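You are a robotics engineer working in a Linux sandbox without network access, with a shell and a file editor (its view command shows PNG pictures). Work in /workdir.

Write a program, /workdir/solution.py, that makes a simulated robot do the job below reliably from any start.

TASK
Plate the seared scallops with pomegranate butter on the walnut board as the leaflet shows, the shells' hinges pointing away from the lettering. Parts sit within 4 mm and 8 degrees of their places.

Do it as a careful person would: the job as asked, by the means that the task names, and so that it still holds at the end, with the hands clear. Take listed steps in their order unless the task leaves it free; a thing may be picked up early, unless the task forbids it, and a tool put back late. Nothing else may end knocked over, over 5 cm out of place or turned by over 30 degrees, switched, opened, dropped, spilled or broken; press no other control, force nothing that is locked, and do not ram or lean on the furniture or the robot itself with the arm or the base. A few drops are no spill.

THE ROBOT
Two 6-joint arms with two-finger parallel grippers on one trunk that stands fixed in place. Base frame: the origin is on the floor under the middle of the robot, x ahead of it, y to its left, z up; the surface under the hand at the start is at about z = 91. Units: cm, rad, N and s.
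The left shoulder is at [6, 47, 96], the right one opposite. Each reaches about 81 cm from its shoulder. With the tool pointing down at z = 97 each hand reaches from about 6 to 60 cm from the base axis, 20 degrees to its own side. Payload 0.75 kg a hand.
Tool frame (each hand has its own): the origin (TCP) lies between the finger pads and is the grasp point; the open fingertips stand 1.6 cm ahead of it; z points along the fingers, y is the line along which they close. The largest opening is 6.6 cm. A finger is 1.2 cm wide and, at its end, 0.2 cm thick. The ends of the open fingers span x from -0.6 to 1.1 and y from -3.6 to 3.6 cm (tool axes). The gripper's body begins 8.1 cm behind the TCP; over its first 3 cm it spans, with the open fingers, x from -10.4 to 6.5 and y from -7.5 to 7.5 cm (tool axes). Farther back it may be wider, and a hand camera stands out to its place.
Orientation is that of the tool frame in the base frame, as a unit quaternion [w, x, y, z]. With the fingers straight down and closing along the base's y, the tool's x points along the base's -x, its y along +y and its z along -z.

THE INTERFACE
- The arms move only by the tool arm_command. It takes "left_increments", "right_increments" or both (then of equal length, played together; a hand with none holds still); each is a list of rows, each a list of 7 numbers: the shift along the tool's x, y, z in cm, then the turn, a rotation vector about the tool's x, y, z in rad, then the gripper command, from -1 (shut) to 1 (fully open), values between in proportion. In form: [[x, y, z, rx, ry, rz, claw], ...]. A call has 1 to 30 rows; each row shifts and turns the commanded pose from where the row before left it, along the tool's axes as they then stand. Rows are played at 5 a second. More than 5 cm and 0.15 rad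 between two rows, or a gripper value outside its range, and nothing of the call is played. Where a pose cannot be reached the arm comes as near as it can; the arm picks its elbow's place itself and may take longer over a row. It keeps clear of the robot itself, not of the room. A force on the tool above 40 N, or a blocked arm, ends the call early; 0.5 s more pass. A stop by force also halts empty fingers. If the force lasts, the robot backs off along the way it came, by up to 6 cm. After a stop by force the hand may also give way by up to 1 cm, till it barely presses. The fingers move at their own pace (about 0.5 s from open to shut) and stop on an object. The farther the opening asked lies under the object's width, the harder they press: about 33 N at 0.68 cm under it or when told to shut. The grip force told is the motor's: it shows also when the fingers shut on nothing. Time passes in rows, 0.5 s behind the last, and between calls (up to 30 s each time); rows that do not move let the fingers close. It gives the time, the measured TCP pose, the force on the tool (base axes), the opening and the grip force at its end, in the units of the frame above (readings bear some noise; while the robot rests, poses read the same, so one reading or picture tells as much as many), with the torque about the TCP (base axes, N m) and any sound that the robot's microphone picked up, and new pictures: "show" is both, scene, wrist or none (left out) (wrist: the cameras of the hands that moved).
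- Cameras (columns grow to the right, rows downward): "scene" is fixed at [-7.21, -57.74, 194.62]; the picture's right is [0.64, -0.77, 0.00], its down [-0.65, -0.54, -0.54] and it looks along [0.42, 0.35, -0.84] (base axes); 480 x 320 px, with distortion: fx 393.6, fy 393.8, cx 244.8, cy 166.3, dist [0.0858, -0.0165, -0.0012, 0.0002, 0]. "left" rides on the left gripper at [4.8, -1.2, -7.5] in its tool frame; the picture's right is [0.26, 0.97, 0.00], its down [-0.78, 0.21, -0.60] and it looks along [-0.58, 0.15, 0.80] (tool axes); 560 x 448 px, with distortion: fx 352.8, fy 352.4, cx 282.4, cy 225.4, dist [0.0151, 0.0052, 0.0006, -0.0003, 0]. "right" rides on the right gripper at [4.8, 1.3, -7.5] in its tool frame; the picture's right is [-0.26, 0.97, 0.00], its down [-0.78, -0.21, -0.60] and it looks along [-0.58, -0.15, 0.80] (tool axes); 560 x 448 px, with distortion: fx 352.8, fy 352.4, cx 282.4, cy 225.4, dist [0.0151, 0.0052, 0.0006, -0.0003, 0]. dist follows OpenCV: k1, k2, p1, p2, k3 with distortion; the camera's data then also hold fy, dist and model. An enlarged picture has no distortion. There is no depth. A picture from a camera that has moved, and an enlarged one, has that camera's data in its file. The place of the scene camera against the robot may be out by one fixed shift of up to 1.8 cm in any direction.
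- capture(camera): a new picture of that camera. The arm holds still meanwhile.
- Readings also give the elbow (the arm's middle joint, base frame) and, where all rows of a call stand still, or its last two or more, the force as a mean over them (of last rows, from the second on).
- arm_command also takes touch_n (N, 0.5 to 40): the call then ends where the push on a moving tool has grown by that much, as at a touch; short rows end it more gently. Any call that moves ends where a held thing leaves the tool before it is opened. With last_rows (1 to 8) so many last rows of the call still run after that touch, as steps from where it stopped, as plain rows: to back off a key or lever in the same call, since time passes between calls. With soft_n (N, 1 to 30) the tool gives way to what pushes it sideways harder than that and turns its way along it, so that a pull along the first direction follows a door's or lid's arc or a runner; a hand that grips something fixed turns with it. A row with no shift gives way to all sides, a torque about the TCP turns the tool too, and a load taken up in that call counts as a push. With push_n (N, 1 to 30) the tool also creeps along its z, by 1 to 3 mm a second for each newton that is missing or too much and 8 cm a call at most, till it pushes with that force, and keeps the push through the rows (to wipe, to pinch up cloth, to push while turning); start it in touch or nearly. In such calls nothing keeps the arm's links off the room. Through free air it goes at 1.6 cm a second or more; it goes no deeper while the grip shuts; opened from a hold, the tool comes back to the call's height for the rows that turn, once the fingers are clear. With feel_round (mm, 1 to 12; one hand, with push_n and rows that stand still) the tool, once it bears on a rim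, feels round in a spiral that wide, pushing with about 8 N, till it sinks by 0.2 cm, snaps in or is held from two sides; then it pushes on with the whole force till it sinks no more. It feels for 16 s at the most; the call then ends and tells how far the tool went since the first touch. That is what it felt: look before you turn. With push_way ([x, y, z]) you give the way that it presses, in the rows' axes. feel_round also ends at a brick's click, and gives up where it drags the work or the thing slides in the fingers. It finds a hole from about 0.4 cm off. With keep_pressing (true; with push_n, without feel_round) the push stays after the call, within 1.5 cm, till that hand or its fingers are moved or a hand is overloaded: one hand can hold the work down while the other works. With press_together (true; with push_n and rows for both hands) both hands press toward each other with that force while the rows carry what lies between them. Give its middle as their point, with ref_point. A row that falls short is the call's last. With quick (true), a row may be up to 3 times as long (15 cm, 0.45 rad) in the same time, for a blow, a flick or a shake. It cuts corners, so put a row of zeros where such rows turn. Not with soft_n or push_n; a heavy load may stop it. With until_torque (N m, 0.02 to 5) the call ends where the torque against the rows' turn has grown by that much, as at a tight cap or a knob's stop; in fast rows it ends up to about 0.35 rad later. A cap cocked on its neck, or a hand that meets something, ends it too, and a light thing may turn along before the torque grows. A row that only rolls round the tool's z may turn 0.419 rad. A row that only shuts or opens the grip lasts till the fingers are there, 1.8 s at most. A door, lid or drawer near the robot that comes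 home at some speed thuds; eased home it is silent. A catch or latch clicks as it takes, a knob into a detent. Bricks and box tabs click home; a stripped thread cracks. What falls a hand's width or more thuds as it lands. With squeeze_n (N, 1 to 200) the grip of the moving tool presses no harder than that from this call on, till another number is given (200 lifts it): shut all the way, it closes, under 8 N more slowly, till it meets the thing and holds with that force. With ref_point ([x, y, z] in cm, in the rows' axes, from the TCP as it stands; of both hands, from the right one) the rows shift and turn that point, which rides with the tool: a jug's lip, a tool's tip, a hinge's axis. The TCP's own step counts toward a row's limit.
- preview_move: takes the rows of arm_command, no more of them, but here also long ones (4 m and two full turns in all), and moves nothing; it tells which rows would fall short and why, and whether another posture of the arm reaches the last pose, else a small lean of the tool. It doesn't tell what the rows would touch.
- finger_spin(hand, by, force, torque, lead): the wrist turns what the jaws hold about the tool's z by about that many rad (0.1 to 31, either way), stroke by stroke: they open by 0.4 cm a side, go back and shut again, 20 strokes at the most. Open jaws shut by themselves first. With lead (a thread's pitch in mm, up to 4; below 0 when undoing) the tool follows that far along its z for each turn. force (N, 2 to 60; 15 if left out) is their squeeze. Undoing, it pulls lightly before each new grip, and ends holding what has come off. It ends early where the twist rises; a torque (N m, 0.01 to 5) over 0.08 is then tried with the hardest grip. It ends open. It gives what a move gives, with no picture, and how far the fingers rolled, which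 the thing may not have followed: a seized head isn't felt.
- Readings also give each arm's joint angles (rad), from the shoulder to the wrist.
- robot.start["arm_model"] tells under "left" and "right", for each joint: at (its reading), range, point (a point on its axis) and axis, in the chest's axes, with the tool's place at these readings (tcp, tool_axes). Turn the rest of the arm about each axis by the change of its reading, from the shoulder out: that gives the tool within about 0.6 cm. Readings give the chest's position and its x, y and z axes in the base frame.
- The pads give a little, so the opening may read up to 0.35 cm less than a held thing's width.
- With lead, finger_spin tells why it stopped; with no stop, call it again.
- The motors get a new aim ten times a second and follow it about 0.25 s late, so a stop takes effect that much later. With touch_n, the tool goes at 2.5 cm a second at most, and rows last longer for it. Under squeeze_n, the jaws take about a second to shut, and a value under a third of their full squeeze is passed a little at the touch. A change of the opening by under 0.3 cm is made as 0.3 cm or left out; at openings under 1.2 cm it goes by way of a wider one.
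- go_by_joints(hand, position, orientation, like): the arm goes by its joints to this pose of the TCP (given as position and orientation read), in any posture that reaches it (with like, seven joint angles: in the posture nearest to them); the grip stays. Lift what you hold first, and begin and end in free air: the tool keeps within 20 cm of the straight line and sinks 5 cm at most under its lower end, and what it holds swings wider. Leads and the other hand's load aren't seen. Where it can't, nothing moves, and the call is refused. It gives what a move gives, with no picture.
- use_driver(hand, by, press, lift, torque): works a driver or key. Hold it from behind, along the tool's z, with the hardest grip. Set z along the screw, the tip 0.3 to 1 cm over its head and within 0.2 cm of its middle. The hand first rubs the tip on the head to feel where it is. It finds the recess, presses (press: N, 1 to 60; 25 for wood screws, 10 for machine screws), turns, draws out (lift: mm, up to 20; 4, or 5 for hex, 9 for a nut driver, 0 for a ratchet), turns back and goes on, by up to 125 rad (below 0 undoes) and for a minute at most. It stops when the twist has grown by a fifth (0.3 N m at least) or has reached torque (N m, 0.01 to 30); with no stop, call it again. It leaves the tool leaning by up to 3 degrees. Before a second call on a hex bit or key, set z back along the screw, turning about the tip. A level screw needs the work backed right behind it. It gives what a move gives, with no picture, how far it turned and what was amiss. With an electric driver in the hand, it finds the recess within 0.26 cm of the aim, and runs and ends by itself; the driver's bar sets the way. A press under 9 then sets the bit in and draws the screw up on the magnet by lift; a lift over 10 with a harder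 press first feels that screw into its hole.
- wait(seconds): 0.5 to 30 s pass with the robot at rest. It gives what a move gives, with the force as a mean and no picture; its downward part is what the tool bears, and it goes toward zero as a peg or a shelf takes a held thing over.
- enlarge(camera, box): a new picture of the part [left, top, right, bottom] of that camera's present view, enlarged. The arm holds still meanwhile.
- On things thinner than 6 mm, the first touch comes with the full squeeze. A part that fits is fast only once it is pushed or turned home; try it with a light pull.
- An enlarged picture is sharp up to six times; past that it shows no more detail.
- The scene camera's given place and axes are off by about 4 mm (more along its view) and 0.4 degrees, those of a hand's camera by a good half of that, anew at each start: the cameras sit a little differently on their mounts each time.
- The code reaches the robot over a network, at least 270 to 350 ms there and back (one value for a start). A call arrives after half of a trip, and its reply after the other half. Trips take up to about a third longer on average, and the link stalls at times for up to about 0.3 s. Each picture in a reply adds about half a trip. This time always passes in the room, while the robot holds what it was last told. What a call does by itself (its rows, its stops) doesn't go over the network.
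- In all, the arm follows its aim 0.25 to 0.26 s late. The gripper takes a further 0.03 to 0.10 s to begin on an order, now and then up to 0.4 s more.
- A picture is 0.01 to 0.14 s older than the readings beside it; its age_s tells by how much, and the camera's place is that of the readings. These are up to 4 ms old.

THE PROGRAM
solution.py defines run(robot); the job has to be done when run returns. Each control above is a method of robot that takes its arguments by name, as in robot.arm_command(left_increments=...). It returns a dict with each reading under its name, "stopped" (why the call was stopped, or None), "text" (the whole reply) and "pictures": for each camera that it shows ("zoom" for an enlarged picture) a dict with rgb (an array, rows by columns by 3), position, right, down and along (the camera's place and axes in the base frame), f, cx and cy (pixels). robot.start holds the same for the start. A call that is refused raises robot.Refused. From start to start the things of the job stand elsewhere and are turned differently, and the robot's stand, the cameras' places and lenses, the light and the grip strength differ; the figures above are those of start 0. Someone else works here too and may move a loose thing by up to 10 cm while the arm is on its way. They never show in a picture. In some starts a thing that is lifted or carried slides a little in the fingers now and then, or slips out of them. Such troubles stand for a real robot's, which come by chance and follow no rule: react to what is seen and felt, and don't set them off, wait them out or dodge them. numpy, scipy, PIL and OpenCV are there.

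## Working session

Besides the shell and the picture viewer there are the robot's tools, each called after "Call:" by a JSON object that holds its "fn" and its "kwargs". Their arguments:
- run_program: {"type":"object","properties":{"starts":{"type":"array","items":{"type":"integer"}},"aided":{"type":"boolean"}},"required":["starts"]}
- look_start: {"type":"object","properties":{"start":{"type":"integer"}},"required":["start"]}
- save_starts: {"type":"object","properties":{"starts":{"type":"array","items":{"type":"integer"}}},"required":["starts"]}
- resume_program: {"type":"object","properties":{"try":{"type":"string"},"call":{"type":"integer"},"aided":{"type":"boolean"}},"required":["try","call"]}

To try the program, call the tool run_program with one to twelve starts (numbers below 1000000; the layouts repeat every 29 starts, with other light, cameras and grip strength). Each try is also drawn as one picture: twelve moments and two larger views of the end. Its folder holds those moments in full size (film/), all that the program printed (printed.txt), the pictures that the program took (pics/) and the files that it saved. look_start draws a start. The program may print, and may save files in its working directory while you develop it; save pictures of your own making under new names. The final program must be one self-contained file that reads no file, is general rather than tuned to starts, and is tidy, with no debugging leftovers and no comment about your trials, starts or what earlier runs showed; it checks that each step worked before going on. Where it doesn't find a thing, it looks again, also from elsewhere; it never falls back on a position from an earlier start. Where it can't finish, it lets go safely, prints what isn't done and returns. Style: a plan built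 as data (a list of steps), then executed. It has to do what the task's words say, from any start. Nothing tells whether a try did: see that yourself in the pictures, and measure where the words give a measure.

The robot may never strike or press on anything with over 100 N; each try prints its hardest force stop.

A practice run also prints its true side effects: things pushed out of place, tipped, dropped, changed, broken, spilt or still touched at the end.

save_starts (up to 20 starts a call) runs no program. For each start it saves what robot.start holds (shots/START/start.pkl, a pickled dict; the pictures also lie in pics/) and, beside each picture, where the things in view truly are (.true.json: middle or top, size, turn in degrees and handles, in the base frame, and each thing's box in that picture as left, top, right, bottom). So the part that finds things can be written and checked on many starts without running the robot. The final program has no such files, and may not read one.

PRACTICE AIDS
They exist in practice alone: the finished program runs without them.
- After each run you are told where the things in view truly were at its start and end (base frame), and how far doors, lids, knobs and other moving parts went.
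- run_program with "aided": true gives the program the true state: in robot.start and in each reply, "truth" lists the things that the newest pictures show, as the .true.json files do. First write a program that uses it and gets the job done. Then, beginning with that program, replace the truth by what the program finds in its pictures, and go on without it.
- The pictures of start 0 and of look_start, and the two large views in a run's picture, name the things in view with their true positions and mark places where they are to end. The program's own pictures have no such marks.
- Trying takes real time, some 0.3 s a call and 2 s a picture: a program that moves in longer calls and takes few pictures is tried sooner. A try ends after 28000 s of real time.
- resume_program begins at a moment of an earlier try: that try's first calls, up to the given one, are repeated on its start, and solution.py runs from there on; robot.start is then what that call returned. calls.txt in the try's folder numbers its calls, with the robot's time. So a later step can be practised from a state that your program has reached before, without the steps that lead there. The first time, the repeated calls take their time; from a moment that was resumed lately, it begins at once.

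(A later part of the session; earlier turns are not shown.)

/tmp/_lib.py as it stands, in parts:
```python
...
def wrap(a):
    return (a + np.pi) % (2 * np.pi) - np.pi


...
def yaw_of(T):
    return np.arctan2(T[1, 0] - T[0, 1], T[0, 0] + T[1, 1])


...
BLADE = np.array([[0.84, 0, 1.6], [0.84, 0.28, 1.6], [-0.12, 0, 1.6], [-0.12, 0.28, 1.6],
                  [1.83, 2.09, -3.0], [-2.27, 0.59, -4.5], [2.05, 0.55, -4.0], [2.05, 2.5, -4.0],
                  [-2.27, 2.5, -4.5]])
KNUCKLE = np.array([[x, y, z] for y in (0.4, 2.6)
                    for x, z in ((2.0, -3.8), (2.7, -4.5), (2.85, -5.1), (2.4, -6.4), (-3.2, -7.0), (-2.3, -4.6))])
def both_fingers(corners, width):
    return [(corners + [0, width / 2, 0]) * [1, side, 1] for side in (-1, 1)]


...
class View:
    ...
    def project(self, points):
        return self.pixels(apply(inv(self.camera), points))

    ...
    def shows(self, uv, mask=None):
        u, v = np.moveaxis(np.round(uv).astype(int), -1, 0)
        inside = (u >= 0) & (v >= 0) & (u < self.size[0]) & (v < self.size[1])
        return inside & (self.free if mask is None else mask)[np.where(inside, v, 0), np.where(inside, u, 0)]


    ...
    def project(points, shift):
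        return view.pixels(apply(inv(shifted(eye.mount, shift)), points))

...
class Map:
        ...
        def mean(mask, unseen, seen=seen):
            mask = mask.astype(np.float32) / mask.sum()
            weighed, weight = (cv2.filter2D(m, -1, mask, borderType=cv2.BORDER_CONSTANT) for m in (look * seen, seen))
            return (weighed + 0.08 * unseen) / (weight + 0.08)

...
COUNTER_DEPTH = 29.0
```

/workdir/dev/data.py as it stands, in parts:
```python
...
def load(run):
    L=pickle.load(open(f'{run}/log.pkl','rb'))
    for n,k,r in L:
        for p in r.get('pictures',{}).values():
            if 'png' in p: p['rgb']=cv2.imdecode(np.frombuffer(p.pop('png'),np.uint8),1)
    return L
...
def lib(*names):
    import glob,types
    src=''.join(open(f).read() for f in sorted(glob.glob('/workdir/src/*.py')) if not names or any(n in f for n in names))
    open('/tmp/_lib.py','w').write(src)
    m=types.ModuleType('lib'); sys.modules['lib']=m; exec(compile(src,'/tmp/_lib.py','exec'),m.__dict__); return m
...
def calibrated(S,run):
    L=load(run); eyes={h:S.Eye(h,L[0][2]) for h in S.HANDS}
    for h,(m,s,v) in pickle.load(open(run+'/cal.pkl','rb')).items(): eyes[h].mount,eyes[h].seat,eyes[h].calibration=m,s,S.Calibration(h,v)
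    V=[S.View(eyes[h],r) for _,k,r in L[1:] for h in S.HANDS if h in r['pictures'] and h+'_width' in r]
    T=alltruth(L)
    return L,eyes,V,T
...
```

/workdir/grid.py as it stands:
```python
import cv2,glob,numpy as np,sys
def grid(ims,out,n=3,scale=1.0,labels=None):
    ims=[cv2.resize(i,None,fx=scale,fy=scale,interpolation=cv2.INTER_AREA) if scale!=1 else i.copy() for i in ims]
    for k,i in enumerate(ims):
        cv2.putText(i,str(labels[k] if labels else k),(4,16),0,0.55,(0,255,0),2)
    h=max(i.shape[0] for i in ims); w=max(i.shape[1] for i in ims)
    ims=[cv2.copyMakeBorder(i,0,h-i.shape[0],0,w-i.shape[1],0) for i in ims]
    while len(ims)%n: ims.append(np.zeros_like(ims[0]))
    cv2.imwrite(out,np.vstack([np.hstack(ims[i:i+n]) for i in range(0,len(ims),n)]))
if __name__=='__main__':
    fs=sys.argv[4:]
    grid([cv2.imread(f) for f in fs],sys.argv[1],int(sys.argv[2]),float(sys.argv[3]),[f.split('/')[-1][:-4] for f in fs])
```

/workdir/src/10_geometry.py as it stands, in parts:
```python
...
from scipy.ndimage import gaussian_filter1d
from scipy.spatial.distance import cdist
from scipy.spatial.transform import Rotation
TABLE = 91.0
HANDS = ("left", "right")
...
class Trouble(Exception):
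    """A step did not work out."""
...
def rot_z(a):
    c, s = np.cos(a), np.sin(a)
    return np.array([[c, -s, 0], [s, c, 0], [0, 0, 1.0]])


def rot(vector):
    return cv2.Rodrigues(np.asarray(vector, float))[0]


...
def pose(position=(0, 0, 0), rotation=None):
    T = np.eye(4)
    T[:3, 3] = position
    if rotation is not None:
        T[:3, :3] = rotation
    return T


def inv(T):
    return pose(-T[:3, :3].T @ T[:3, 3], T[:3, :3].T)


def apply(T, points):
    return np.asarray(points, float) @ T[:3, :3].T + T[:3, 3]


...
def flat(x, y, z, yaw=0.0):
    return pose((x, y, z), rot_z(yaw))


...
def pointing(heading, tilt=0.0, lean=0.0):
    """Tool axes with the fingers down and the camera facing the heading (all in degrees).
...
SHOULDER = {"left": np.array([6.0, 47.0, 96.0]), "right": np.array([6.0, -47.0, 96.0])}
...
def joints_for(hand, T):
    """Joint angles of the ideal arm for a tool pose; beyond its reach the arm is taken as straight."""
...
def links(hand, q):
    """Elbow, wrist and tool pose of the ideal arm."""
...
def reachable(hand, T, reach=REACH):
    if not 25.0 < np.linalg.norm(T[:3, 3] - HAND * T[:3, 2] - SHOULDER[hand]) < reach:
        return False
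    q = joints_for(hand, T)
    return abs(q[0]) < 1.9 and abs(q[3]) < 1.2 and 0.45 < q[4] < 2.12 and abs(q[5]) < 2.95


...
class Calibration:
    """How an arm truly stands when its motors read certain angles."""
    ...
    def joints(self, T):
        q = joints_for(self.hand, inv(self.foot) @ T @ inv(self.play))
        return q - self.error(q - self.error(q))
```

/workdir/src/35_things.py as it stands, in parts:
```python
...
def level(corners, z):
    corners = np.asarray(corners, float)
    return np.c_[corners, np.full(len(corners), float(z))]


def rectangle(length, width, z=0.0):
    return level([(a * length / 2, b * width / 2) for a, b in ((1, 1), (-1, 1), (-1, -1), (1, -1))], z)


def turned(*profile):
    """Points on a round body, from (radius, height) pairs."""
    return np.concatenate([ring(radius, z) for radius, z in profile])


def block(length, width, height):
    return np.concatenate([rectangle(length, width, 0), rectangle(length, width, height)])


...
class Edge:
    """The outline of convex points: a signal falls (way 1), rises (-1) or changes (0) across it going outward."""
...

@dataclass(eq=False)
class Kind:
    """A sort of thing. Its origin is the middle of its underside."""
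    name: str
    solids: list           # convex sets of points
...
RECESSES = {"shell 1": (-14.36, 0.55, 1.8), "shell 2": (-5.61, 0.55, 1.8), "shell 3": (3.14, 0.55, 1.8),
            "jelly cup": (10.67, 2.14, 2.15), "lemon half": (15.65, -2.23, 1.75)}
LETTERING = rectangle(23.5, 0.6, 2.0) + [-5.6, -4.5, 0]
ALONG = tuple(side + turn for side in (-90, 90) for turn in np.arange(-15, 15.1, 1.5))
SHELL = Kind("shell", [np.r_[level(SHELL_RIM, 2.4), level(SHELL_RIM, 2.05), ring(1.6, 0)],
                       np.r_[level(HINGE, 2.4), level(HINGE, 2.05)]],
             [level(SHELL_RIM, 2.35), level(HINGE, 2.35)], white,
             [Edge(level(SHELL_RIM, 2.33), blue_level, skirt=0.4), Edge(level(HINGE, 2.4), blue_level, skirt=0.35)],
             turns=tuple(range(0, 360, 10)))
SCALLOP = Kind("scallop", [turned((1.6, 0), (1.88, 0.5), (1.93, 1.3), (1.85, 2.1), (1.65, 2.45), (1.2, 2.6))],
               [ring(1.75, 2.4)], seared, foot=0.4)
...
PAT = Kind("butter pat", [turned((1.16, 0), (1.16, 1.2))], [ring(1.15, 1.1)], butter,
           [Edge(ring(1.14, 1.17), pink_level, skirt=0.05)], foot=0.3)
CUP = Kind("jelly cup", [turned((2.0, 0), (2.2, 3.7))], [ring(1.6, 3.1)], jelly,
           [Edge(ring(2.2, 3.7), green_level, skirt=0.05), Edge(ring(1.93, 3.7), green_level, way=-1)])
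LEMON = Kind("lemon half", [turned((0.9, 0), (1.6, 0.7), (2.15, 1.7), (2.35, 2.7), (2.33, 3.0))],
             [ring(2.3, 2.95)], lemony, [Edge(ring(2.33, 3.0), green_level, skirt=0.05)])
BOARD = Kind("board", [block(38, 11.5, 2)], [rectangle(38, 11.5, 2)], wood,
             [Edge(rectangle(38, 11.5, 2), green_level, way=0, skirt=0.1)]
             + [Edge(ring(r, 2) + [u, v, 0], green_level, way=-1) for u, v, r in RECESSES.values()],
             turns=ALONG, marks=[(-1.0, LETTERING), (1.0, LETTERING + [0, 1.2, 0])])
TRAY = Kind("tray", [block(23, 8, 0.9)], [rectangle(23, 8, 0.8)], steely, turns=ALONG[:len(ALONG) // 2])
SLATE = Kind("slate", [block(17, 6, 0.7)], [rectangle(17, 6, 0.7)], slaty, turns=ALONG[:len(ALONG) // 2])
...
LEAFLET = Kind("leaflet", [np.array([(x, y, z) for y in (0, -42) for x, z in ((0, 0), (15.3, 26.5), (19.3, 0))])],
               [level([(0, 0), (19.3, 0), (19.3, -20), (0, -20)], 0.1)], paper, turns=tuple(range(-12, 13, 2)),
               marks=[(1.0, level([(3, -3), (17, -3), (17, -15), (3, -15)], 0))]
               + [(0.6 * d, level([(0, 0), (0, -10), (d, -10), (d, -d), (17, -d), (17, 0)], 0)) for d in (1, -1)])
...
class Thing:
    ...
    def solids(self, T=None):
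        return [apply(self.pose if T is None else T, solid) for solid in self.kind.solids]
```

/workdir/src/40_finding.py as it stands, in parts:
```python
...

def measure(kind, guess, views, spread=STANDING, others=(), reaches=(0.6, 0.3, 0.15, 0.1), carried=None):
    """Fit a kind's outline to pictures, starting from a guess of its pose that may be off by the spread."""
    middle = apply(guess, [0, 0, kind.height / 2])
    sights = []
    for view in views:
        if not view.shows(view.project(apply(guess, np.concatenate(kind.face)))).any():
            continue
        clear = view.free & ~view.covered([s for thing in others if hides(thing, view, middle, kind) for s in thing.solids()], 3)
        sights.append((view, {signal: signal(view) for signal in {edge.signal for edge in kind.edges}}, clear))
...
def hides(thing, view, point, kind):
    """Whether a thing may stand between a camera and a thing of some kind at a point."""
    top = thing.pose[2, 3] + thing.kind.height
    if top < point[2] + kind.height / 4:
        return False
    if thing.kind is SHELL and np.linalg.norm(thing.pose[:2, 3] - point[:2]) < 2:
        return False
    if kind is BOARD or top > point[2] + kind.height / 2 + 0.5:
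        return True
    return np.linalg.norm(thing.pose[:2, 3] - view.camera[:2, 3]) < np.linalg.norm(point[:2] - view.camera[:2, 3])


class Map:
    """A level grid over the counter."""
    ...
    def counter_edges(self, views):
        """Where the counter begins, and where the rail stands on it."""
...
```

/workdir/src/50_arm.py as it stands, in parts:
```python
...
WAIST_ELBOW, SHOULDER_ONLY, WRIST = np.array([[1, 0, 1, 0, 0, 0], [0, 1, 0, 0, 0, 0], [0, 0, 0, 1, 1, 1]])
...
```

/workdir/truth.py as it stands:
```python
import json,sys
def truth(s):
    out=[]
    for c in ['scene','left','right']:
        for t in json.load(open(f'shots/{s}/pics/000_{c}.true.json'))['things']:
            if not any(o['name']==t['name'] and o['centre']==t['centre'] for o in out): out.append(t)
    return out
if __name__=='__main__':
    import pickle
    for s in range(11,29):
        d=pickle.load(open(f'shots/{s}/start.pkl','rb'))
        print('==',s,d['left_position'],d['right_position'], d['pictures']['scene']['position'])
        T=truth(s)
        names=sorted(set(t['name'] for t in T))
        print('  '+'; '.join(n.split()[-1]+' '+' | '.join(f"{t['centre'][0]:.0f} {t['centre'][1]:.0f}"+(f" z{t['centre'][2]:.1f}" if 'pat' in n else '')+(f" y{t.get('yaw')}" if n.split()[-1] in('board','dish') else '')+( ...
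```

```bash
cd /workdir && cat > src/60_planning.py <<'E'


# ---------------------------------------------------------------- keeping clear

def skin(corners, step):
    """Points about a step apart on the hull of some corners."""
    points = []
    for a, b, c in corners[ConvexHull(corners).simplices]:
        n = int(max(np.linalg.norm([a - b, b - c, c - a], axis=1)) / step) + 1
        points += [(i * a + j * b + (n - i - j) * c) / n for i in range(n + 1) for j in range(n + 1 - i)]
    cells = np.unique(np.round(np.array(points) / step), axis=0, return_index=True)[1]
    return np.r_[corners, np.array(points)[cells]]


def box(x, y, z):
    return np.array(list(itertools.product(x, y, z)), float)


FINGER = np.r_[skin(BLADE, 0.45), skin(KNUCKLE, 1.5)]
BODY = np.concatenate([skin(box(*sides), 2.0) for sides in (
    ((-3, 3), (-7.5, 7.5), (-11, -8.1)), ((-10.4, -3), (-4, 4), (-14, -8.1)), ((3, 6.5), (-3, 3), (-10, -6.5)))])


def faces(points):
    planes = ConvexHull(points).equations
    return planes[np.unique(planes.round(2), axis=0, return_index=True)[1]]


class Room:
    """What the arms have to keep clear of."""

    def __init__(self, near, rail):
        self.near, self.rail, self.things = near, rail, []
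        # The rail, and the room that is left to whatever stands behind it.
        self.walls = [faces(box((rail + behind, 200), (-200, 200), (0, TABLE + height)))
                      for behind, height in ((0, 8), (2.5, 15), (5.5, 21))]
        self.hulls = {kind: [faces(solid[::1 if len(solid) < 40 else 3] if kind.round else solid) for solid in kind.solids]
                      for kind in KINDS}

    def of(self, kind):
        return [thing for thing in self.things if thing.kind is kind]

    def gap(self, points, margins, skip=()):
        """How much more than their margins the points keep from everything, up to 2 cm."""
        least = min([2.0] + [((points @ wall[:, :3].T + wall[:, 3]).max(1) - margins).min() for wall in self.walls])
        for thing in self.things:
            if thing in skip:
                continue
            local = apply(inv(thing.pose), points)
            close = ((local[:, 2] < thing.kind.height + margins + least)
                     & (np.hypot(local[:, 0], local[:, 1]) < thing.kind.radius + margins + least))
            if close.any():
                for hull in self.hulls[thing.kind]:
                    least = min(least, ((local[close] @ hull[:, :3].T + hull[:, 3]).max(1) - margins[close]).min())
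        return least

    def arm_gap(self, hand, tool, opening, skip=()):
        fingers = np.concatenate(both_fingers(FINGER, opening))
        elbow, wrist, _ = links(hand, joints_for(hand, tool))
        limbs = np.r_[np.linspace(apply(tool, [0, 0, -13]), wrist, 4), np.linspace(wrist, elbow, 9)]
        points = np.r_[apply(tool, np.r_[fingers, BODY]), limbs]
        margins = np.r_[0.1 * (1.6 - fingers[:, 2]), np.full(len(BODY), 0.8), np.full(len(limbs), 5.5)]
        return self.gap(points, margins, skip)

    def travel_gap(self, hand, tool, opening, load=None):
        """Clearance of an arm on its way, with the points of what it carries in tool axes."""
        points = apply(tool, np.concatenate(both_fingers(BLADE, opening) + ([] if load is None else [load])))
        return min(self.arm_gap(hand, tool, opening), self.gap(points, np.zeros(len(points))), points[:, 2].min() - TABLE)


# ---------------------------------------------------------------- choosing grips

@dataclass
class Grip:
    """How a kind is taken."""
    width: float
    tips: float            # height of the fingertips over its underside
    force: float
    play: float = 1.2      # how much wider the fingers stand as they come down and as they let go


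GRIPS = {SHELL: Grip(3.72, 1.25, 20), SCALLOP: Grip(3.85, 1.25, 3), PAT: Grip(2.35, 0.3, 2.5),
         CUP: Grip(4.35, 2.2, 6, 1.4), LEMON: Grip(4.7, 1.7, 4, 1.4)}
TILTS = (-15, 0, 12, 22, 30, 38, 45)
PAD = np.array([0.3, 0.0, 1.0])
WORKING_REACH = 58.6


def grasp(kind, heading, tilt):
    """The tool's pose in the frame of a thing. A shell is pinched at the ends of its hinge."""
    R = pointing(heading, tilt)
    over_tips = (R @ PAD)[2] - (BLADE @ R.T)[:, 2].min()
    spot = [0, 4.0 + 3.5e-4 * tilt ** 2 if kind is SHELL else 0, GRIPS[kind].tips + over_tips]
    return pose(spot - R @ PAD, R)


@dataclass
class Leg:
    """One carry by one hand."""
    hand: str
    held: np.ndarray       # the tool's pose in the frame of the thing
    goal: np.ndarray       # where the thing is set down, turned as suits the hand if it is round
    cost: float


class Planner:
    """Chooses the hand and the grip for a carry, and a place to pass a thing on where one carry won't do."""

    def __init__(self, room, eyes):
        self.room, self.eyes = room, eyes

    def effort(self, hand, kind, tool, skip):
        """How awkward it is to stand at a pose; infinite where it can't be done."""
        q = self.eyes[hand].calibration.joints(tool)
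        ideal = links(hand, q)
        span = np.linalg.norm(ideal[1] - SHOULDER[hand])
        if not (reachable(hand, ideal[2], WORKING_REACH) and np.hypot(*(ideal[1] - SHOULDER[hand])[:2]) > 17):
            return np.inf
        opening = GRIPS[kind].width + GRIPS[kind].play
        gap = min(self.room.arm_gap(hand, tool, opening, skip),
                  self.room.arm_gap(hand, links(hand, joints_for(hand, tool) - SHOULDER_ONLY * 0.12)[2], opening, skip))
        if gap < -0.25:
            return np.inf
        return (12 * max(0.45 - gap, 0) + 0.3 * (2 - gap) + 0.35 * max(span - 55, 0) + 3 * max(q[4] - 1.9, 0)
                + 0.15 * q[5] ** 2 + 0.5 * q[3] ** 2)

    def stances(self, hand, kind, T, skip):
        """For each grip that is the same to the thing, the easiest way to stand at it: (effort, heading)."""
        if kind.round:
            options = {tilt: [(heading, tilt) for heading in range(0, 360, 12)] for tilt in TILTS}
        else:
            options = {(heading, tilt): [(heading, tilt)] for heading in (90, 270) for tilt in TILTS + (-30,)}
        best = {key: min((self.effort(hand, kind, T @ grasp(kind, *way), skip), way) for way in ways)
                for key, ways in options.items()}
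        return {key: found for key, found in best.items() if found[0] < np.inf}

    def both_hands(self, kind, T, skip):
        return {(hand, key): found for hand in HANDS for key, found in self.stances(hand, kind, T, skip).items()}

    @staticmethod
    def join(kind, takes, puts, goal):
        legs = []
        for hand, key in takes.keys() & puts.keys():
            (effort, way), (more, other_way) = takes[hand, key], puts[hand, key]
            legs.append(Leg(hand, grasp(kind, *way), goal @ pose(rotation=rot_z(np.radians(other_way[0] - way[0]))),
                            effort + more + ((way[1] - 5) / 28) ** 2))
        return min(legs, key=lambda leg: (leg.cost, leg.hand), default=None)

    def free_places(self, thing):
        """Level places for passing a thing on, well apart from everything else."""
        room, places = self.room, []
        floors = [(np.array([x, y, TABLE]), ()) for x in np.arange(room.near + thing.kind.radius + 1, room.rail, 2.0)
                  for y in np.arange(-30, 60, 2.0)]
        if thing.kind is PAT:
            floors = [(apply(slate.pose, [u, 0, SLATE.height]), (slate,)) for slate in room.of(SLATE)
                      for u in np.arange(-6, 6.1, 2)] + floors
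        for point, floor in floors:
            outline = point + turned((thing.kind.radius, 0.3), (0.0, 0.3))[::4]
            if room.gap(outline, np.zeros(len(outline)), (thing, *floor)) > 1.2:
                if all(np.linalg.norm(point - other) > 3.5 for other in places):
                    places.append(point)
        return places

    def route(self, thing, goal, base=None):
        """The first leg of the easiest way to bring a thing to its goal, and whether it is the last one too."""
        kind = thing.kind
        takes, puts = self.both_hands(kind, thing.pose, (thing,)), self.both_hands(kind, goal, (thing, base))
        direct = self.join(kind, takes, puts, goal)
        best = (direct.cost, direct, True) if direct else (np.inf, None, False)
        if takes and puts and best[0] > RELAY_COST + 3:
            middle = np.mean([SHOULDER[min(ways, key=ways.get)[0]] for ways in (takes, puts)] + [goal[:3, 3]], 0)
            for point in sorted(self.free_places(thing), key=lambda p: np.linalg.norm(p - middle))[:14]:
                for yaw in (0,) if kind.round else np.radians(np.arange(0, 360, 20)):
                    place = flat(*point, yaw)
                    there = self.both_hands(kind, place, (thing,))
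                    first, second = self.join(kind, takes, there, place), self.join(kind, there, puts, goal)
                    if first and second and first.cost + second.cost + RELAY_COST < best[0]:
                        best = (first.cost + second.cost + RELAY_COST, first, False)
                        self.second = second
        if best[1] is None:
            raise Trouble(f"no hand can {'set down' if takes else 'take'} the {kind.name}")
        return best[1:]


RELAY_COST = 3.0
E
python3 - <<'E'
s=open('/workdir/src/35_things.py').read()
s=s.replace('''

@dataclass(eq=False)
class Thing:''','''KINDS = (LEAFLET, BOARD, TRAY, SLATE, SHELL, SCALLOP, PAT, CUP, LEMON)


@dataclass(eq=False)
class Thing:''')
open('/workdir/src/35_things.py','w').write(s)
s=open('/workdir/src/10_geometry.py').read()
s=s.replace('from scipy.spatial.distance','from scipy.spatial import ConvexHull\nfrom scipy.spatial.distance')
open('/workdir/src/10_geometry.py','w').write(s)
E
cat > dev/plan.py <<'E'
import sys,time; sys.path.insert(0,'/workdir/dev')
from data import *
from truth import truth
import types
S=lib('10_','20_','30_','35_','40_','50_','60_')
NAMES={'board':'board','shell':'shell','scallop':'king scallop','butter pat':'butter pat','jelly cup':'cup','lemon half':'lemon half','tray':'tray','slate':'slate','leaflet':'leaflet'}
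def tpose(t,kind):
    P=S.flat(*t['centre'][:2],t['foot_top_z'][0],np.radians(t['yaw']))
    if kind is S.SHELL: P=P@S.pose((0,-.29,0))
    if kind is S.LEAFLET: P=P@S.flat(-21,-9.65,0,np.pi/2)
    return P
def room_of(s):
    T=truth(s); bx=[t for t in T if 'board' in t['name']][0]['centre'][0]; near=22 if bx<46.5 else 26.6 if bx<52 else 31.8
    R=S.Room(near,near+29.2)
    for k in S.KINDS:
        for t in T:
            if NAMES[k.name] in t['name']:
                P=tpose(t,k)
                if k is S.PAT and t['tilt']:
                    # lean up toward the nearest slate or tray
                    c=np.array(t['centre']); best=None
                    for o in R.of(S.SLATE)+R.of(S.TRAY):
                        l=S.apply(S.inv(o.pose),c); h=o.kind.solids[0].max(0); d=np.clip(l,-h+.6,h-.6)-l; d[2]=0
                        if best is None or np.linalg.norm(d)<np.linalg.norm(best): best=o.pose[:3,:3]@d
                    best/=np.linalg.norm(best); P=S.pose(c,S.rot(np.cross(best,S.UP)*np.radians(t['tilt'])))@S.pose((0,0,-.6))
                R.things.append(S.Thing(k,P))
    return R
def desc(leg,T):
    z=T[:3,2]; h=np.degrees(np.arctan2(-T[1,0],-T[0,0])); return '%dh%dt%d'%(np.linalg.norm(T[:3,3]-20*z-S.SHOULDER[leg.hand]),h,np.degrees(np.arcsin(-T[2,0])))
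if __name__=='__main__':
  for s in map(int,sys.argv[1:]):
    R=room_of(s); eyes={h:types.SimpleNamespace(calibration=S.Calibration(h)) for h in S.HANDS}; P=S.Planner(R,eyes); B=R.of(S.BOARD)[0].pose; t0=time.time(); out=[]
    sh=[B@S.pose((*S.RECESSES['shell %d'%i][:2],1.6)) for i in (1,2,3)]
    jobs=[(t,g,None) for t,g in zip(R.of(S.SHELL),sh)]+[(t,g@S.pose((0,0,.4)),b) for t,g,b in zip(R.of(S.SCALLOP),sh,R.of(S.SHELL))]+[(t,g@S.pose((0,0,3)),b) for t,g,b in zip(R.of(S.PAT),sh,R.of(S.SCALLOP))]+[(R.of(k)[0],B@S.pose((*S.RECESSES[k.name][:2],1.6)),None) for k in (S.CUP,S.LEMON)]
    for t,g,b in jobs:
        o=t.kind.name[:2]+':'
        for k in range(3):
            try: leg,last=P.route(t,g,b)
            except S.Trouble as e: o+='FAIL '+str(e); break
            o+='%s[%s>%s %.1f]'%(leg.hand[0],desc(leg,t.pose@leg.held),desc(leg,leg.goal@leg.held),leg.cost); t.pose=leg.goal
            if last: break
        t.pose=g; out.append(o)
    print(s,'t%d'%(time.time()-t0),' '.join(out),flush=True)
E
time python3 dev/plan.py 0 1 2 18 12
```

```text
0 t10 sh:FAIL no hand can take the shell sh:l[30h6t29>54h3t29 1.6] sh:l[41h8t12>34h-50t12 0.3]l[47h130t45>58h3t45 5.1] sc:l[38h-38t12>50h-62t12 0.7] sc:l[40h-53t22>52h-50t22 1.0] sc:l[42h-55t29>55h-50t29 1.4] bu:l[56h-85t32>44h-27t29 2.0] bu:l[58h-3t29>49h-39t29 3.0] bu:r[51h-72t38>55h45t38 4.2] je:r[50h-46t45>49h45t45 3.4] le:r[39h13t12>54h45t12 0.7]
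1 t17 sh:l[39h-67t29>41h-1t29 7.0] sh:l[26h-38t29>46h-1t29 1.6] sh:l[31h1t-14>55h178t-14 2.0] sc:l[37h-42t0>47h-67t0 0.7] sc:l[41h-43t0>52h-66t0 0.7] sc:l[42h-58t12>53h-55t12 0.7] bu:l[58h-67t38>35h-31t38 3.1] bu:l[55h-96t21>42h-43t29 1.6] bu:l[45h-69t12>54h-43t12 0.8] je:r[49h-33t45>49h65t45 7.6] le:r[48h12t12>53h53t12 0.7]
2 t22 sh:l[43h12t38>46h3t38 2.5] sh:l[39h-108t29>54h3t29 2.1] sh:l[44h5t12>38h29t12 0.2]l[48h-150t38>57h3t38 4.0] sc:l[40h-36t12>52h-63t12 0.8] sc:l[39h-38t22>51h-39t22 1.0] sc:l[41h-52t29>54h-51t29 1.4] bu:l[53h-2t12>52h-26t12 0.8] bu:r[53h8t22>49h72t22 1.2]l[49h-47t22>52h-26t22 0.9] bu:l[54h-14t29>54h-38t29 1.5] je:r[57h-54t45>56h45t45 7.3] le:r[55h-71t38>52h45t38 2.5]
18 t30 sh:FAIL no hand can set down the shell sh:l[26h166t-14>58h179t-14 4.0] sh:l[36h150t-29>36h-30t-29 2.8]l[25h-30t12>52h-1t12 0.6] sc:l[29h-67t38>57h-55t38 3.3] sc:l[35h-57t29>53h-55t29 1.4] sc:l[47h-59t12>54h-55t12 0.7] bu:r[42h58t12>52h40t12 2.7] bu:r[32h26t22>55h53t22 1.3] bu:l[42h-5t12>54h-43t12 0.7] je:r[44h-27t45>41h-60t45 5.7]l[58h-72t45>38h-67t45 4.0] le:r[46h-59t38>26h84t38 3.2]l[58h-72t45>38h-55t45 4.4]
12 t24 sh:l[45h-179t-29>50h176t-29 10.3] sh:l[33h-15t29>55h-4t29 2.9] sh:l[42h17t29>41h9t29 1.0]l[39h9t38>57h-4t38 3.2] sc:l[36h-32t22>50h-22t22 1.1] sc:l[39h-34t22>53h-34t22 1.2] sc:l[41h-48t29>54h-45t29 1.5] bu:l[56h-54t29>47h-22t29 3.9] bu:l[47h-73t22>53h-34t22 1.1] bu:r[57h-66t38>47h48t38 3.9]l[43h-47t29>55h-34t29 1.6] je:r[34h55t38>58h49t38 3.0] le:r[55h0t29>54h37t29 1.5]
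real	1m46.621s
user	1m46.658s
sys	0m0.048s
```

```bash
cd /workdir && cat > /tmp/a.py <<'E'
import sys; sys.path.insert(0,'/workdir/dev')
from det import *
L,eyes,V,T=calibrated(S,'runs/006_start0')
t=[t for t in T if 'shell' in t['name'] and t['centre'][0]>51][0]; print(t)
c=np.array(t['centre']); ims=[]
for v in V:
    uv=v.project(c)
    if v.shows(uv) and np.linalg.norm(v.camera[:3,3]-c)<32:
        im=v.rgb[...,::-1].copy()
        for x,z,col in ((56,91,(0,255,0)),(56,99,(255,0,0)),(58,99,(0,0,255))):
            P=v.project(np.array([[x,y,z] for y in np.arange(20,60,1.)]))
            for p in P: cv2.circle(im,tuple(p.round().astype(int)),1,col,-1)
        ims.append(im)
print(len(ims)); grid(ims[:6],'view/a.png',3,0.85)
E
python3 /tmp/a.py
```

```text
{'name': 'shell dish', 'centre': [51.9, 35.9, 92.2], 'size': [7.3, 7.9, 2.4], 'yaw': -80.0, 'tilt': 0, 'foot_top_z': [91.0, 93.4]}
13
```

View /workdir/view/a.png

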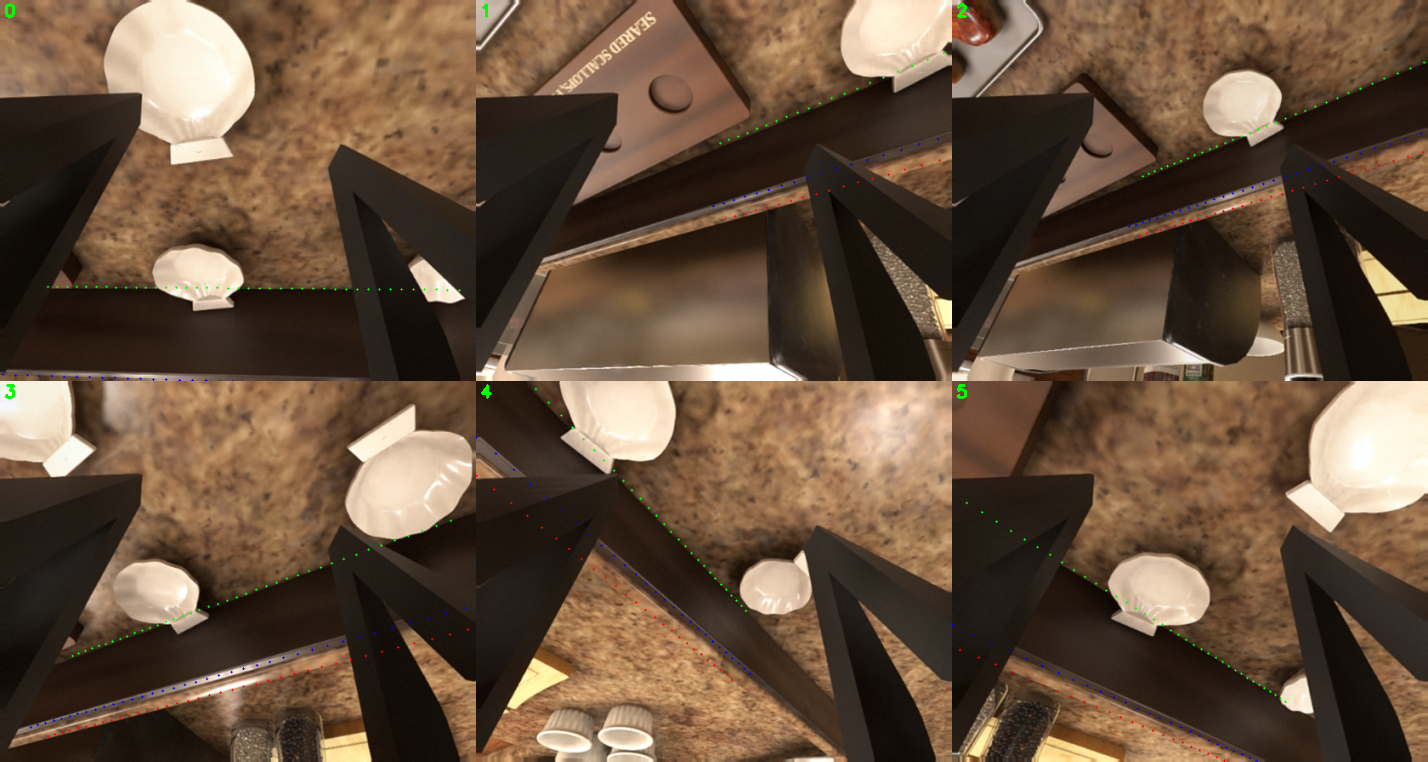

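```bash
cd /workdir && python3 - <<'E'
s=open('src/35_things.py').read()
s=s.replace('''KINDS = (LEAFLET, BOARD,''','''# The rail's origin lies on its foot; its further solids leave room to whatever stands behind it.
RAIL = Kind("rail", [box((x, 100), (-150, 150), (0, height)) for x, height in ((0, 8), (2.5, 15), (5.5, 21))],
            [np.linspace((0, -60, 0), (0, 60, 0), 30)], None,
            [Edge(level([(0, -100), (100, -100), (100, 100), (0, 100)], 0), green_level, way=-1)], turns=ALONG)
KINDS = (RAIL, LEAFLET, BOARD,''')
s=s.replace('''def block(length, width, height):
    return np.concatenate([rectangle(length, width, 0), rectangle(length, width, height)])
''','''def box(x, y, z):
    return np.array(list(itertools.product(x, y, z)), float)


def block(length, width, height):
    return box((-length / 2, length / 2), (-width / 2, width / 2), (0, height))
''')
open('src/35_things.py','w').write(s)
s=open('src/60_planning.py').read()
s=s.replace('''def box(x, y, z):
    return np.array(list(itertools.product(x, y, z)), float)


''','')
open('src/60_planning.py','w').write(s)
s=open('src/40_finding.py').read()
s=s.replace('''    if kind is BOARD or top''','''    if kind in (BOARD, RAIL) or top''').replace('''    if top < point[2] + kind.height / 4:
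        return False
''','''    if thing.kind is RAIL or (top < point[2] + kind.height / 4 and kind is not RAIL):
        return False
''').replace(", carried=None","")
open('src/40_finding.py','w').write(s)
E
cat > /tmp/a.py <<'E'
import sys; sys.path.insert(0,'/workdir/dev')
from det import *
cols={(r,h):g for r,h,k,g,c in pickle.load(open('/tmp/col.pkl','rb'))}
for run in sorted(glob.glob('runs/009_*'))+['runs/006_start0']:
    L,eyes,V,T=calibrated(S,run); M=S.Map()
    if '009' in run: V=V[:22]
    for h in eyes: eyes[h].counter=cols[run,h]
    near,far=M.counter_edges(V)
    th=[S.Thing(k,tpose(t,k)) for k in (S.LEAFLET,S.BOARD,S.SHELL,S.CUP,S.LEMON) for t in T if NAMES[k.name] in t['name']]
    f=S.measure(S.RAIL,S.flat(far,15,91),V,[1,1e-3,1e-3,1e-5,1e-5,.02],th,(1.0,.5,.25,.15))
    out=[]
    for t in th:
        if t.kind in(S.BOARD,S.SHELL):
            g=S.measure(t.kind,t.pose,V,S.STANDING,[o for o in th if o is not t],(1,.6,.3,.15,.1))
            out.append('%s %.2f (true x %.1f, yaw off %.2f)'%(t.kind.name,-S.apply(S.inv(f.pose)@g.pose,np.concatenate(t.kind.solids))[:,0].max(),t.pose[0,3]-S.apply(S.inv(f.pose),g.pose[:3,3])[0],np.degrees(S.wrap(S.yaw_of(g.pose)-S.yaw_of(t.pose)))))
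    print(run,round(near,1),round(far,1),f.pose[:3,3],'%.2f share %.2f n %d'%(np.degrees(S.yaw_of(f.pose)),f.share,f.count),out)
E
python3 /tmp/a.py
```

```text
runs/009_start1 21.6 50.8 [51.04 15.   91.  ] 0.43 share 0.93 n 926 ['board 3.07 (true x 51.4, yaw off 0.92)', 'shell 3.32 (true x 51.3, yaw off 0.87)', 'shell 15.21 (true x 51.4, yaw off 0.89)', 'shell 17.95 (true x 51.4, yaw off 0.58)']
runs/009_start12 31.6 61.6 [61.64 15.   91.  ] -0.36 share 0.98 n 546 ['board 0.01 (true x 61.3, yaw off -0.51)', 'shell 2.07 (true x 61.3, yaw off 0.29)', 'shell 16.42 (true x 61.3, yaw off -0.26)', 'shell 5.51 (true x 61.3, yaw off -0.60)']
runs/009_start18 21.8 50.8 [51.07 15.   91.  ] 0.34 share 0.91 n 701 ['board 1.36 (true x 51.3, yaw off 0.61)', 'shell 3.17 (true x 51.3, yaw off 0.45)', 'shell 14.57 (true x 51.3, yaw off 0.79)', 'shell 2.43 (true x 51.4, yaw off -0.04)']
runs/009_start21 22.0 51.2 [51.07 15.   91.  ] -0.34 share 0.90 n 795 ['board 0.01 (true x 51.3, yaw off -0.30)', 'shell 4.02 (true x 51.4, yaw off -0.54)', 'shell 16.85 (true x 51.3, yaw off -0.40)', 'shell 1.46 (true x 51.3, yaw off 0.42)']
runs/009_start23 26.4 55.8 [55.84 15.   91.  ] 0.02 share 0.96 n 437 ['board -0.02 (true x 56.3, yaw off -0.37)', 'shell 2.94 (true x 56.3, yaw off 0.21)', 'shell 14.65 (true x 56.4, yaw off 0.02)', 'shell 10.19 (true x 56.3, yaw off 0.57)']
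runs/009_start27 22.0 51.0 [51.49 15.   91.  ] 0.73 share 0.91 n 818 ['board 1.69 (true x 51.4, yaw off 0.37)', 'shell 5.28 (true x 51.4, yaw off 1.02)', 'shell 17.46 (true x 51.3, yaw off 0.22)', 'shell 1.46 (true x 51.4, yaw off 0.54)']
runs/006_start0 26.8 56.0 [56.38 15.   91.  ] 0.47 share 0.90 n 2258 ['board 0.79 (true x 56.3, yaw off 0.81)', 'shell 0.28 (true x 56.4, yaw off 0.20)', 'shell 15.62 (true x 56.4, yaw off -0.05)', 'shell 1.81 (true x 56.3, yaw off 1.67)']
```

```bash
cd /workdir && python3 - <<'E'
s=open('src/60_planning.py').read()
a=s.index('class Room:'); b=s.index('    def arm_gap')
s=s[:a]+'''class Room:
    """What the arms have to keep clear of."""

    def __init__(self):
        self.near, self.things = None, []
        self.hulls = {kind: [faces(solid[::3] if kind.round else solid) for solid in kind.solids] for kind in KINDS}

    def of(self, kind):
        return [thing for thing in self.things if thing.kind is kind]

    def others(self, *things):
        return [thing for thing in self.things if thing not in things]

    def gap(self, points, margins, skip=()):
        """How much more than their margins the points keep from everything, up to 2 cm."""
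        least = 2.0
        for thing in self.others(*skip):
            local = apply(inv(thing.pose), points)
            close = ((local[:, 2] < thing.kind.height + margins + least)
                     & (np.hypot(local[:, 0], local[:, 1]) < thing.kind.radius + margins + least))
            if close.any():
                for hull in self.hulls[thing.kind]:
                    gaps = (local[close] @ hull[:, :3].T + hull[:, 3]).max(1) - margins[close]
                    least = min(least, gaps.min() - (0.35 if thing.kind is RAIL else 0))
        return least

'''+s[b:]
a=s.index('def grasp('); b=s.index('@dataclass\nclass Leg')
s=s[:a]+'''def grasp(kind, heading, tilt, inset=0.0):
    """The tool's pose in the frame of a thing. A shell is pinched at the ends of its hinge."""
    R = pointing(heading, tilt)
    over_tips = (R @ PAD)[2] - (BLADE @ R.T)[:, 2].min()
    spot = [0, 4.0 + 3.5e-4 * tilt ** 2 - inset if kind is SHELL else 0, GRIPS[kind].tips + over_tips + 0.4 * inset]
    return pose(spot - R @ PAD, R)


'''+s[b:]
s=s.replace('''            options = {(heading, tilt): [(heading, tilt)] for heading in (90, 270) for tilt in TILTS + (-30,)}
''','''            ways = [(heading, tilt, 0.0) for heading in (90, 270) for tilt in TILTS + (-30,)]
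            options = {way: [way] for way in ways + [(90, tilt, inset) for tilt in (22, 26, 30) for inset in (0.3, 0.6, 0.85)]}
''').replace("options = {tilt: [(heading, tilt) for","options = {tilt: [(heading, tilt, 0.0) for").replace("((way[1] - 5) / 28) ** 2))","((way[1] - 5) / 28) ** 2 + 6 * way[2]))")
a=s.index('    def free_places'); b=s.index('    def route')
s=s[:a]+'''    def free_places(self, thing):
        """Level places for passing a thing on, well apart from everything else."""
        room, places = self.room, []
        floors = [(np.array([x, y, TABLE]), None) for x in room.near + thing.kind.radius + np.arange(1, COUNTER_DEPTH - 8, 2)
                  for y in np.arange(-30, 60, 2.0)]
        if thing.kind is PAT:
            floors = [(apply(slate.pose, [u, 0, SLATE.height]), slate) for slate in room.of(SLATE)
                      for u in np.arange(-6, 6.1, 2)] + floors
        if thing.kind is SHELL:
            floors = [(apply(board.pose, SEATS[site]), board) for board in room.of(BOARD) for site in SHELL_SITES] + floors
        for point, floor in floors:
            outline = point + turned((thing.kind.radius, 0.3), (0.0, 0.3))[::4]
            if room.gap(outline, np.zeros(len(outline)), (thing, floor)) > 1.0:
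                if all(np.linalg.norm(point - other) > 3.5 for other, _ in places):
                    places.append((point, floor))
        return places

'''+s[b:]
a=s.index('    def route')
s=s[:a]+'''    def takes(self, thing):
        return self.both_hands(thing.kind, thing.pose, (thing,))

    def route(self, thing, goal, base):
        """The first leg of the easiest way to bring a thing to its goal on a base."""
        kind, takes = thing.kind, self.takes(thing)
        puts = self.both_hands(kind, goal, (thing, base if base.kind is SHELL else None))
        best = self.join(kind, takes, puts, goal, base)
        least = best.cost if best else np.inf
        if takes and puts and least > RELAY_COST + 3:
            middle = np.mean([SHOULDER[min(ways, key=ways.get)[0]] for ways in (takes, puts)] + [goal[:3, 3]], 0)
            for point, floor in sorted(self.free_places(thing), key=lambda place: np.linalg.norm(place[0] - middle))[:14]:
                for yaw in (0,) if kind.round else np.radians(np.arange(0, 360, 20)):
                    place = flat(*point, yaw)
                    there = self.both_hands(kind, place, (thing,))
                    first, second = self.join(kind, takes, there, place, floor), self.join(kind, there, puts, goal, base)
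                    if first and second and first.cost + second.cost + RELAY_COST < least:
                        best, least = first, first.cost + second.cost + RELAY_COST
                        best.last = False
        if best is None:
            raise Trouble(f"no hand can {'set down' if takes else 'take'} the {kind.name}")
        return best
'''
s=s.replace("def join(kind, takes, puts, goal):","def join(kind, takes, puts, goal, base):").replace("other_way[0] - way[0]))),\n","other_way[0] - way[0]))), base,\n")
s=s.replace('''    cost: float
''','''    base: Thing            # what it is set down on, if not on the counter
    cost: float
    last: bool = True
''').replace("WORKING_REACH = 58.6\n","WORKING_REACH = 58.6\nRELAY_COST = 3.0\n")
open('src/60_planning.py','w').write(s)
s=open('src/35_things.py').read()
s=s.replace('''LETTERING =''','''SEATS = {site: (u, v, 1.6) for site, (u, v, _) in RECESSES.items()}
SHELL_SITES = ("shell 1", "shell 2", "shell 3")
LETTERING =''')
open('src/35_things.py','w').write(s)

s=open('dev/plan.py').read()
s=s.replace("near=22 if bx<46.5 else 26.6 if bx<52 else 31.8","near=22 if bx<46.5 else 27 if bx<52 else 32").replace("R=S.Room(near,near+29.2)\n    for k in S.KINDS:","R=S.Room(); R.near=near; R.things.append(S.Thing(S.RAIL,S.flat(near+29.3,15,91)))\n    for k in S.KINDS[1:]:")
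s=s.replace("[(t,g,None) for t,g in zip(R.of(S.SHELL),sh)]","[(t,g,R.of(S.BOARD)[0]) for t,g in zip(R.of(S.SHELL),sh)]").replace("1.6)),None) for k","1.6)),R.of(S.BOARD)[0]) for k").replace("leg,last=P.route(t,g,b)","leg=P.route(t,g,b); last=leg.last")
open('dev/plan.py','w').write(s)
E
(python3 dev/plan.py 0 11 18 17 21 23 24 28 > /tmp/p1.txt & python3 dev/plan.py 3 5 19 22 6 7 13 25 > /tmp/p2.txt; wait); cat /tmp/p1.txt /tmp/p2.txt
```

```text
0 t17 sh:FAIL no hand can take the shell sh:l[30h6t29>54h3t29 1.6] sh:l[41h8t12>34h-50t12 0.3]l[47h130t45>58h3t45 5.1] sc:l[38h-38t12>50h-62t12 0.7] sc:l[40h-53t22>52h-50t22 1.0] sc:l[42h-55t29>55h-50t29 1.4] bu:l[56h-85t32>44h-27t29 2.1] bu:l[58h-3t29>49h-39t29 3.2] bu:r[51h-72t38>55h45t38 4.4] je:r[50h-46t45>49h45t45 3.4] le:r[39h13t12>54h45t12 0.7]
11 t5 sh:FAIL no hand can take the shell sh:l[42h-85t-14>57h180t-14 3.2] sc:l[37h-48t12>49h-65t12 0.8] sc:l[43h-50t12>54h-66t12 0.8] bu:FAIL no hand can take the butter pat bu:l[54h-83t12>55h-41t12 1.0] bu:r[38h53t22>55h54t22 2.9] je:r[42h1t22>51h53t22 1.2] le:r[35h-49t22>44h42t22 1.4]
18 t42 sh:l[43h-172t-14>56h69t-14 4.1]r[54h69t29>46h-1t29 1.9] sh:l[26h166t-14>58h179t-14 4.0] sh:l[36h150t-29>36h-30t-29 4.7]l[25h-30t12>52h-1t12 0.6] sc:l[29h-67t38>57h-55t38 3.3] sc:l[35h-57t29>53h-55t29 1.4] sc:l[47h-59t12>54h-67t12 0.7] bu:r[42h58t12>52h40t12 2.8] bu:r[32h26t22>55h53t22 1.4] bu:l[42h-5t12>54h-43t12 0.8] je:r[44h-27t45>41h-60t45 5.7]l[58h-72t45>38h-67t45 4.0] le:r[46h-59t38>26h84t38 3.2]l[58h-72t45>38h-55t45 4.3]
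17 t17 sh:l[46h-170t-29>50h178t-29 8.2] sh:l[39h-100t38>52h-2t38 3.1] sh:l[45h57t38>58h-2t38 3.9] sc:l[36h-30t22>50h3t22 1.2] sc:l[40h-44t22>54h-55t22 1.1] sc:l[42h-45t29>55h-43t29 1.5] bu:l[56h-37t29>42h-8t45 4.1] bu:l[47h-80t22>53h-32t22 1.4] bu:l[51h-7t29>55h-44t29 2.1] je:r[48h-16t45>56h52t45 3.4] le:r[31h34t29>54h39t29 1.0]
21 t30 sh:l[38h12t29>48h-4t29 8.6] sh:l[29h82t-29>53h176t-29 3.1] sh:l[39h-48t12>33h-70t12 0.9]l[43h110t45>57h-4t45 4.8] sc:l[33h-54t29>43h-34t29 1.4] sc:l[41h-56t22>51h-58t22 1.2] sc:r[49h62t22>55h61t22 1.2] bu:l[48h-82t33>51h-10t12 1.3] bu:r[25h-18t38>57h49t38 3.4] bu:r[50h1t22>55h50t22 1.9] je:r[43h-21t22>51h50t22 1.8] le:r[38h-55t22>44h37t22 1.8]
23 t37 sh:l[39h-165t-29>43h179t-29 11.1] sh:l[29h-20t29>46h-1t29 7.3] sh:l[36h167t-29>50h179t-29 6.5] sc:l[26h-17t29>40h-6t29 1.4] sc:l[28h-32t29>42h-31t29 1.5] sc:l[32h-45t29>46h-42t29 1.5] bu:l[49h-91t-14>49h-126t-14 2.0] bu:l[51h-44t7>46h-18t22 1.3] bu:l[47h-111t0>53h-7t12 1.0] je:l[56h-47t45>49h-7t45 3.9] le:l[56h-62t29>53h-7t29 1.6]
24 t15 sh:FAIL no hand can take the shell sh:l[44h-34t-29>52h178t-29 4.6] sh:l[50h-139t38>55h-2t38 3.5] sc:l[30h-21t29>45h-8t29 1.4] sc:l[34h-35t29>48h-31t29 1.5] sc:l[38h-36t29>52h-43t29 1.5] bu:r[53h52t22>46h23t22 0.8]l[54h-48t22>49h-20t22 1.1] bu:l[56h-68t38>46h-32t38 2.4] bu:l[47h-31t22>55h-32t22 1.3] je:r[56h-12t38>38h35t38 2.7]l[53h-60t38>55h-44t38 2.0] le:r[53h-40t38>55h52t38 2.6]
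28 t5 sh:l[37h-67t29>38h2t29 2.0] sh:l[28h83t29>42h2t29 2.1] sh:l[43h99t-14>51h-178t-14 2.4] sc:l[34h-34t0>44h-64t0 0.8] sc:l[34h-48t12>44h-63t12 0.7] sc:l[39h-49t12>49h-63t12 0.7] bu:l[25h120t-8>37h-16t22 2.1] bu:l[54h-74t29>38h-28t29 1.6] bu:l[54h-47t38>40h-39t38 2.1] je:r[53h-36t45>55h55t45 3.6] le:r[44h-9t29>54h56t29 1.8]
3 t5 sh:l[39h-10t29>47h0t29 1.5] sh:l[35h-75t-14>56h180t-14 2.4] sh:l[43h146t38>57h0t38 4.0] sc:l[38h-50t12>50h-65t12 0.7] sc:l[43h-52t12>54h-66t12 0.7] sc:l[45h-54t22>56h-42t22 1.4] bu:l[54h-56t38>40h-30t38 4.2] bu:l[53h-55t29>48h-42t29 1.6] bu:FAIL no hand can take the butter pat je:r[46h12t29>54h54t29 1.3] le:r[41h-1t22>51h42t22 1.2]
5 t32 sh:l[41h28t45>44h2t45 10.8] sh:l[40h-3t-29>53h-178t-29 2.8] sh:l[29h-34t38>58h2t38 3.7] sc:l[38h-46t12>50h-63t12 0.8] sc:l[43h-49t12>55h-64t12 0.9] sc:l[42h-51t29>54h-52t29 1.4] bu:r[51h101t-14>54h-12t-14 1.3]l[53h-24t12>50h-28t12 0.8] bu:r[53h90t0>53h11t0 0.6]l[53h-23t12>55h-39t12 0.9] bu:r[33h6t38>57h44t38 3.8] je:r[50h-42t38>52h43t38 2.7] le:r[34h3t22>52h44t22 1.2]
19 t25 sh:l[41h-44t22>25h9t22 0.8]l[36h9t-14>52h180t-14 1.9] sh:l[30h-17t29>53h0t29 1.4] sh:l[43h104t38>57h0t38 4.1] sc:l[38h-40t12>50h-65t12 0.8] sc:l[43h-43t12>55h-65t12 0.9] sc:l[41h-57t29>54h-54t29 1.4] bu:l[55h-5t22>47h-29t22 1.6] bu:r[39h5t12>48h24t12 0.6]l[54h-48t12>55h-41t12 1.0] bu:r[25h75t38>56h54t38 3.1] je:r[47h0t38>52h53t38 2.2] le:r[54h-81t38>45h42t38 2.7]
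22 t13 sh:l[37h176t-29>49h176t-29 4.2] sh:l[33h-96t29>54h-4t29 2.0] sh:l[40h75t45>57h-4t45 4.6] sc:l[32h-38t22>49h1t22 1.2] sc:l[37h-52t22>52h-58t22 1.0] sc:l[39h-54t29>54h-46t29 1.4] bu:r[38h5t22>50h36t22 1.0]l[50h-96t12>52h-33t12 0.6] bu:l[55h-64t22>53h-46t22 3.2] bu:r[25h35t29>57h49t29 2.3] je:r[45h6t29>53h50t29 1.6] le:r[47h-52t45>42h25t45 3.9]
6 t26 sh:l[38h31t12>25h9t12 0.3]l[33h9t-14>47h178t-14 1.9] sh:l[31h-92t-14>52h178t-14 2.1] sh:l[41h-91t-14>58h178t-14 3.5] sc:l[32h-37t12>46h-67t12 0.8] sc:l[37h-51t12>50h-67t12 0.7] sc:l[38h-53t22>52h-43t22 1.0] bu:r[30h58t12>53h36t12 0.4]l[45h-84t12>46h-31t12 0.8] bu:l[50h-100t10>50h-42t12 1.0] bu:l[46h-55t22>52h-42t22 3.1] je:r[54h-59t45>48h29t45 3.8] le:r[43h-47t22>48h53t22 1.5]
7 t18 sh:l[38h-167t-29>42h-179t-29 12.0] sh:l[29h5t29>47h1t29 2.6] sh:l[28h-42t38>52h1t38 2.9] sc:l[33h-38t12>45h-65t12 0.9] sc:l[37h-52t12>49h-65t12 0.8] sc:l[43h-54t12>54h-65t12 0.9] bu:l[48h-72t12>45h-28t12 2.6] bu:l[56h-41t22>46h-41t22 1.7] bu:FAIL no hand can take the butter pat je:r[43h17t29>54h43t29 1.7] le:r[36h5t22>51h55t22 1.3]
13 t6 sh:l[33h-24t38>39h1t38 2.9] sh:l[38h-5t-29>45h-179t-29 3.2] sh:l[36h-125t-29>51h-179t-29 4.2] sc:l[30h-37t22>40h-5t22 1.2] sc:l[34h-50t22>45h-64t22 1.3] sc:l[38h-53t22>49h-64t22 1.2] bu:l[54h-62t12>44h-29t12 2.8] bu:l[50h0t12>48h-40t12 1.1] bu:l[57h-55t38>44h-40t38 3.8] je:r[49h-35t38>55h42t38 2.9] le:r[32h57t22>54h55t22 0.6]
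25 t22 sh:l[42h-175t-29>48h178t-29 4.5] sh:l[30h-27t29>53h-2t29 5.0] sh:l[35h6t0>39h29t0 0.2]l[44h-150t38>57h-2t38 4.0] sc:l[36h-39t22>48h4t22 1.3] sc:l[41h-54t22>52h-56t22 1.2] sc:l[43h-56t29>54h-56t29 1.4] bu:r[52h86t0>53h0t0 0.6]l[52h-48t12>51h-20t12 0.8] bu:l[41h-1t12>56h-43t12 1.4] bu:l[52h-109t24>54h-43t29 1.6] je:r[46h2t38>52h52t38 2.4] le:r[54h-92t38>45h40t38 2.9]
```

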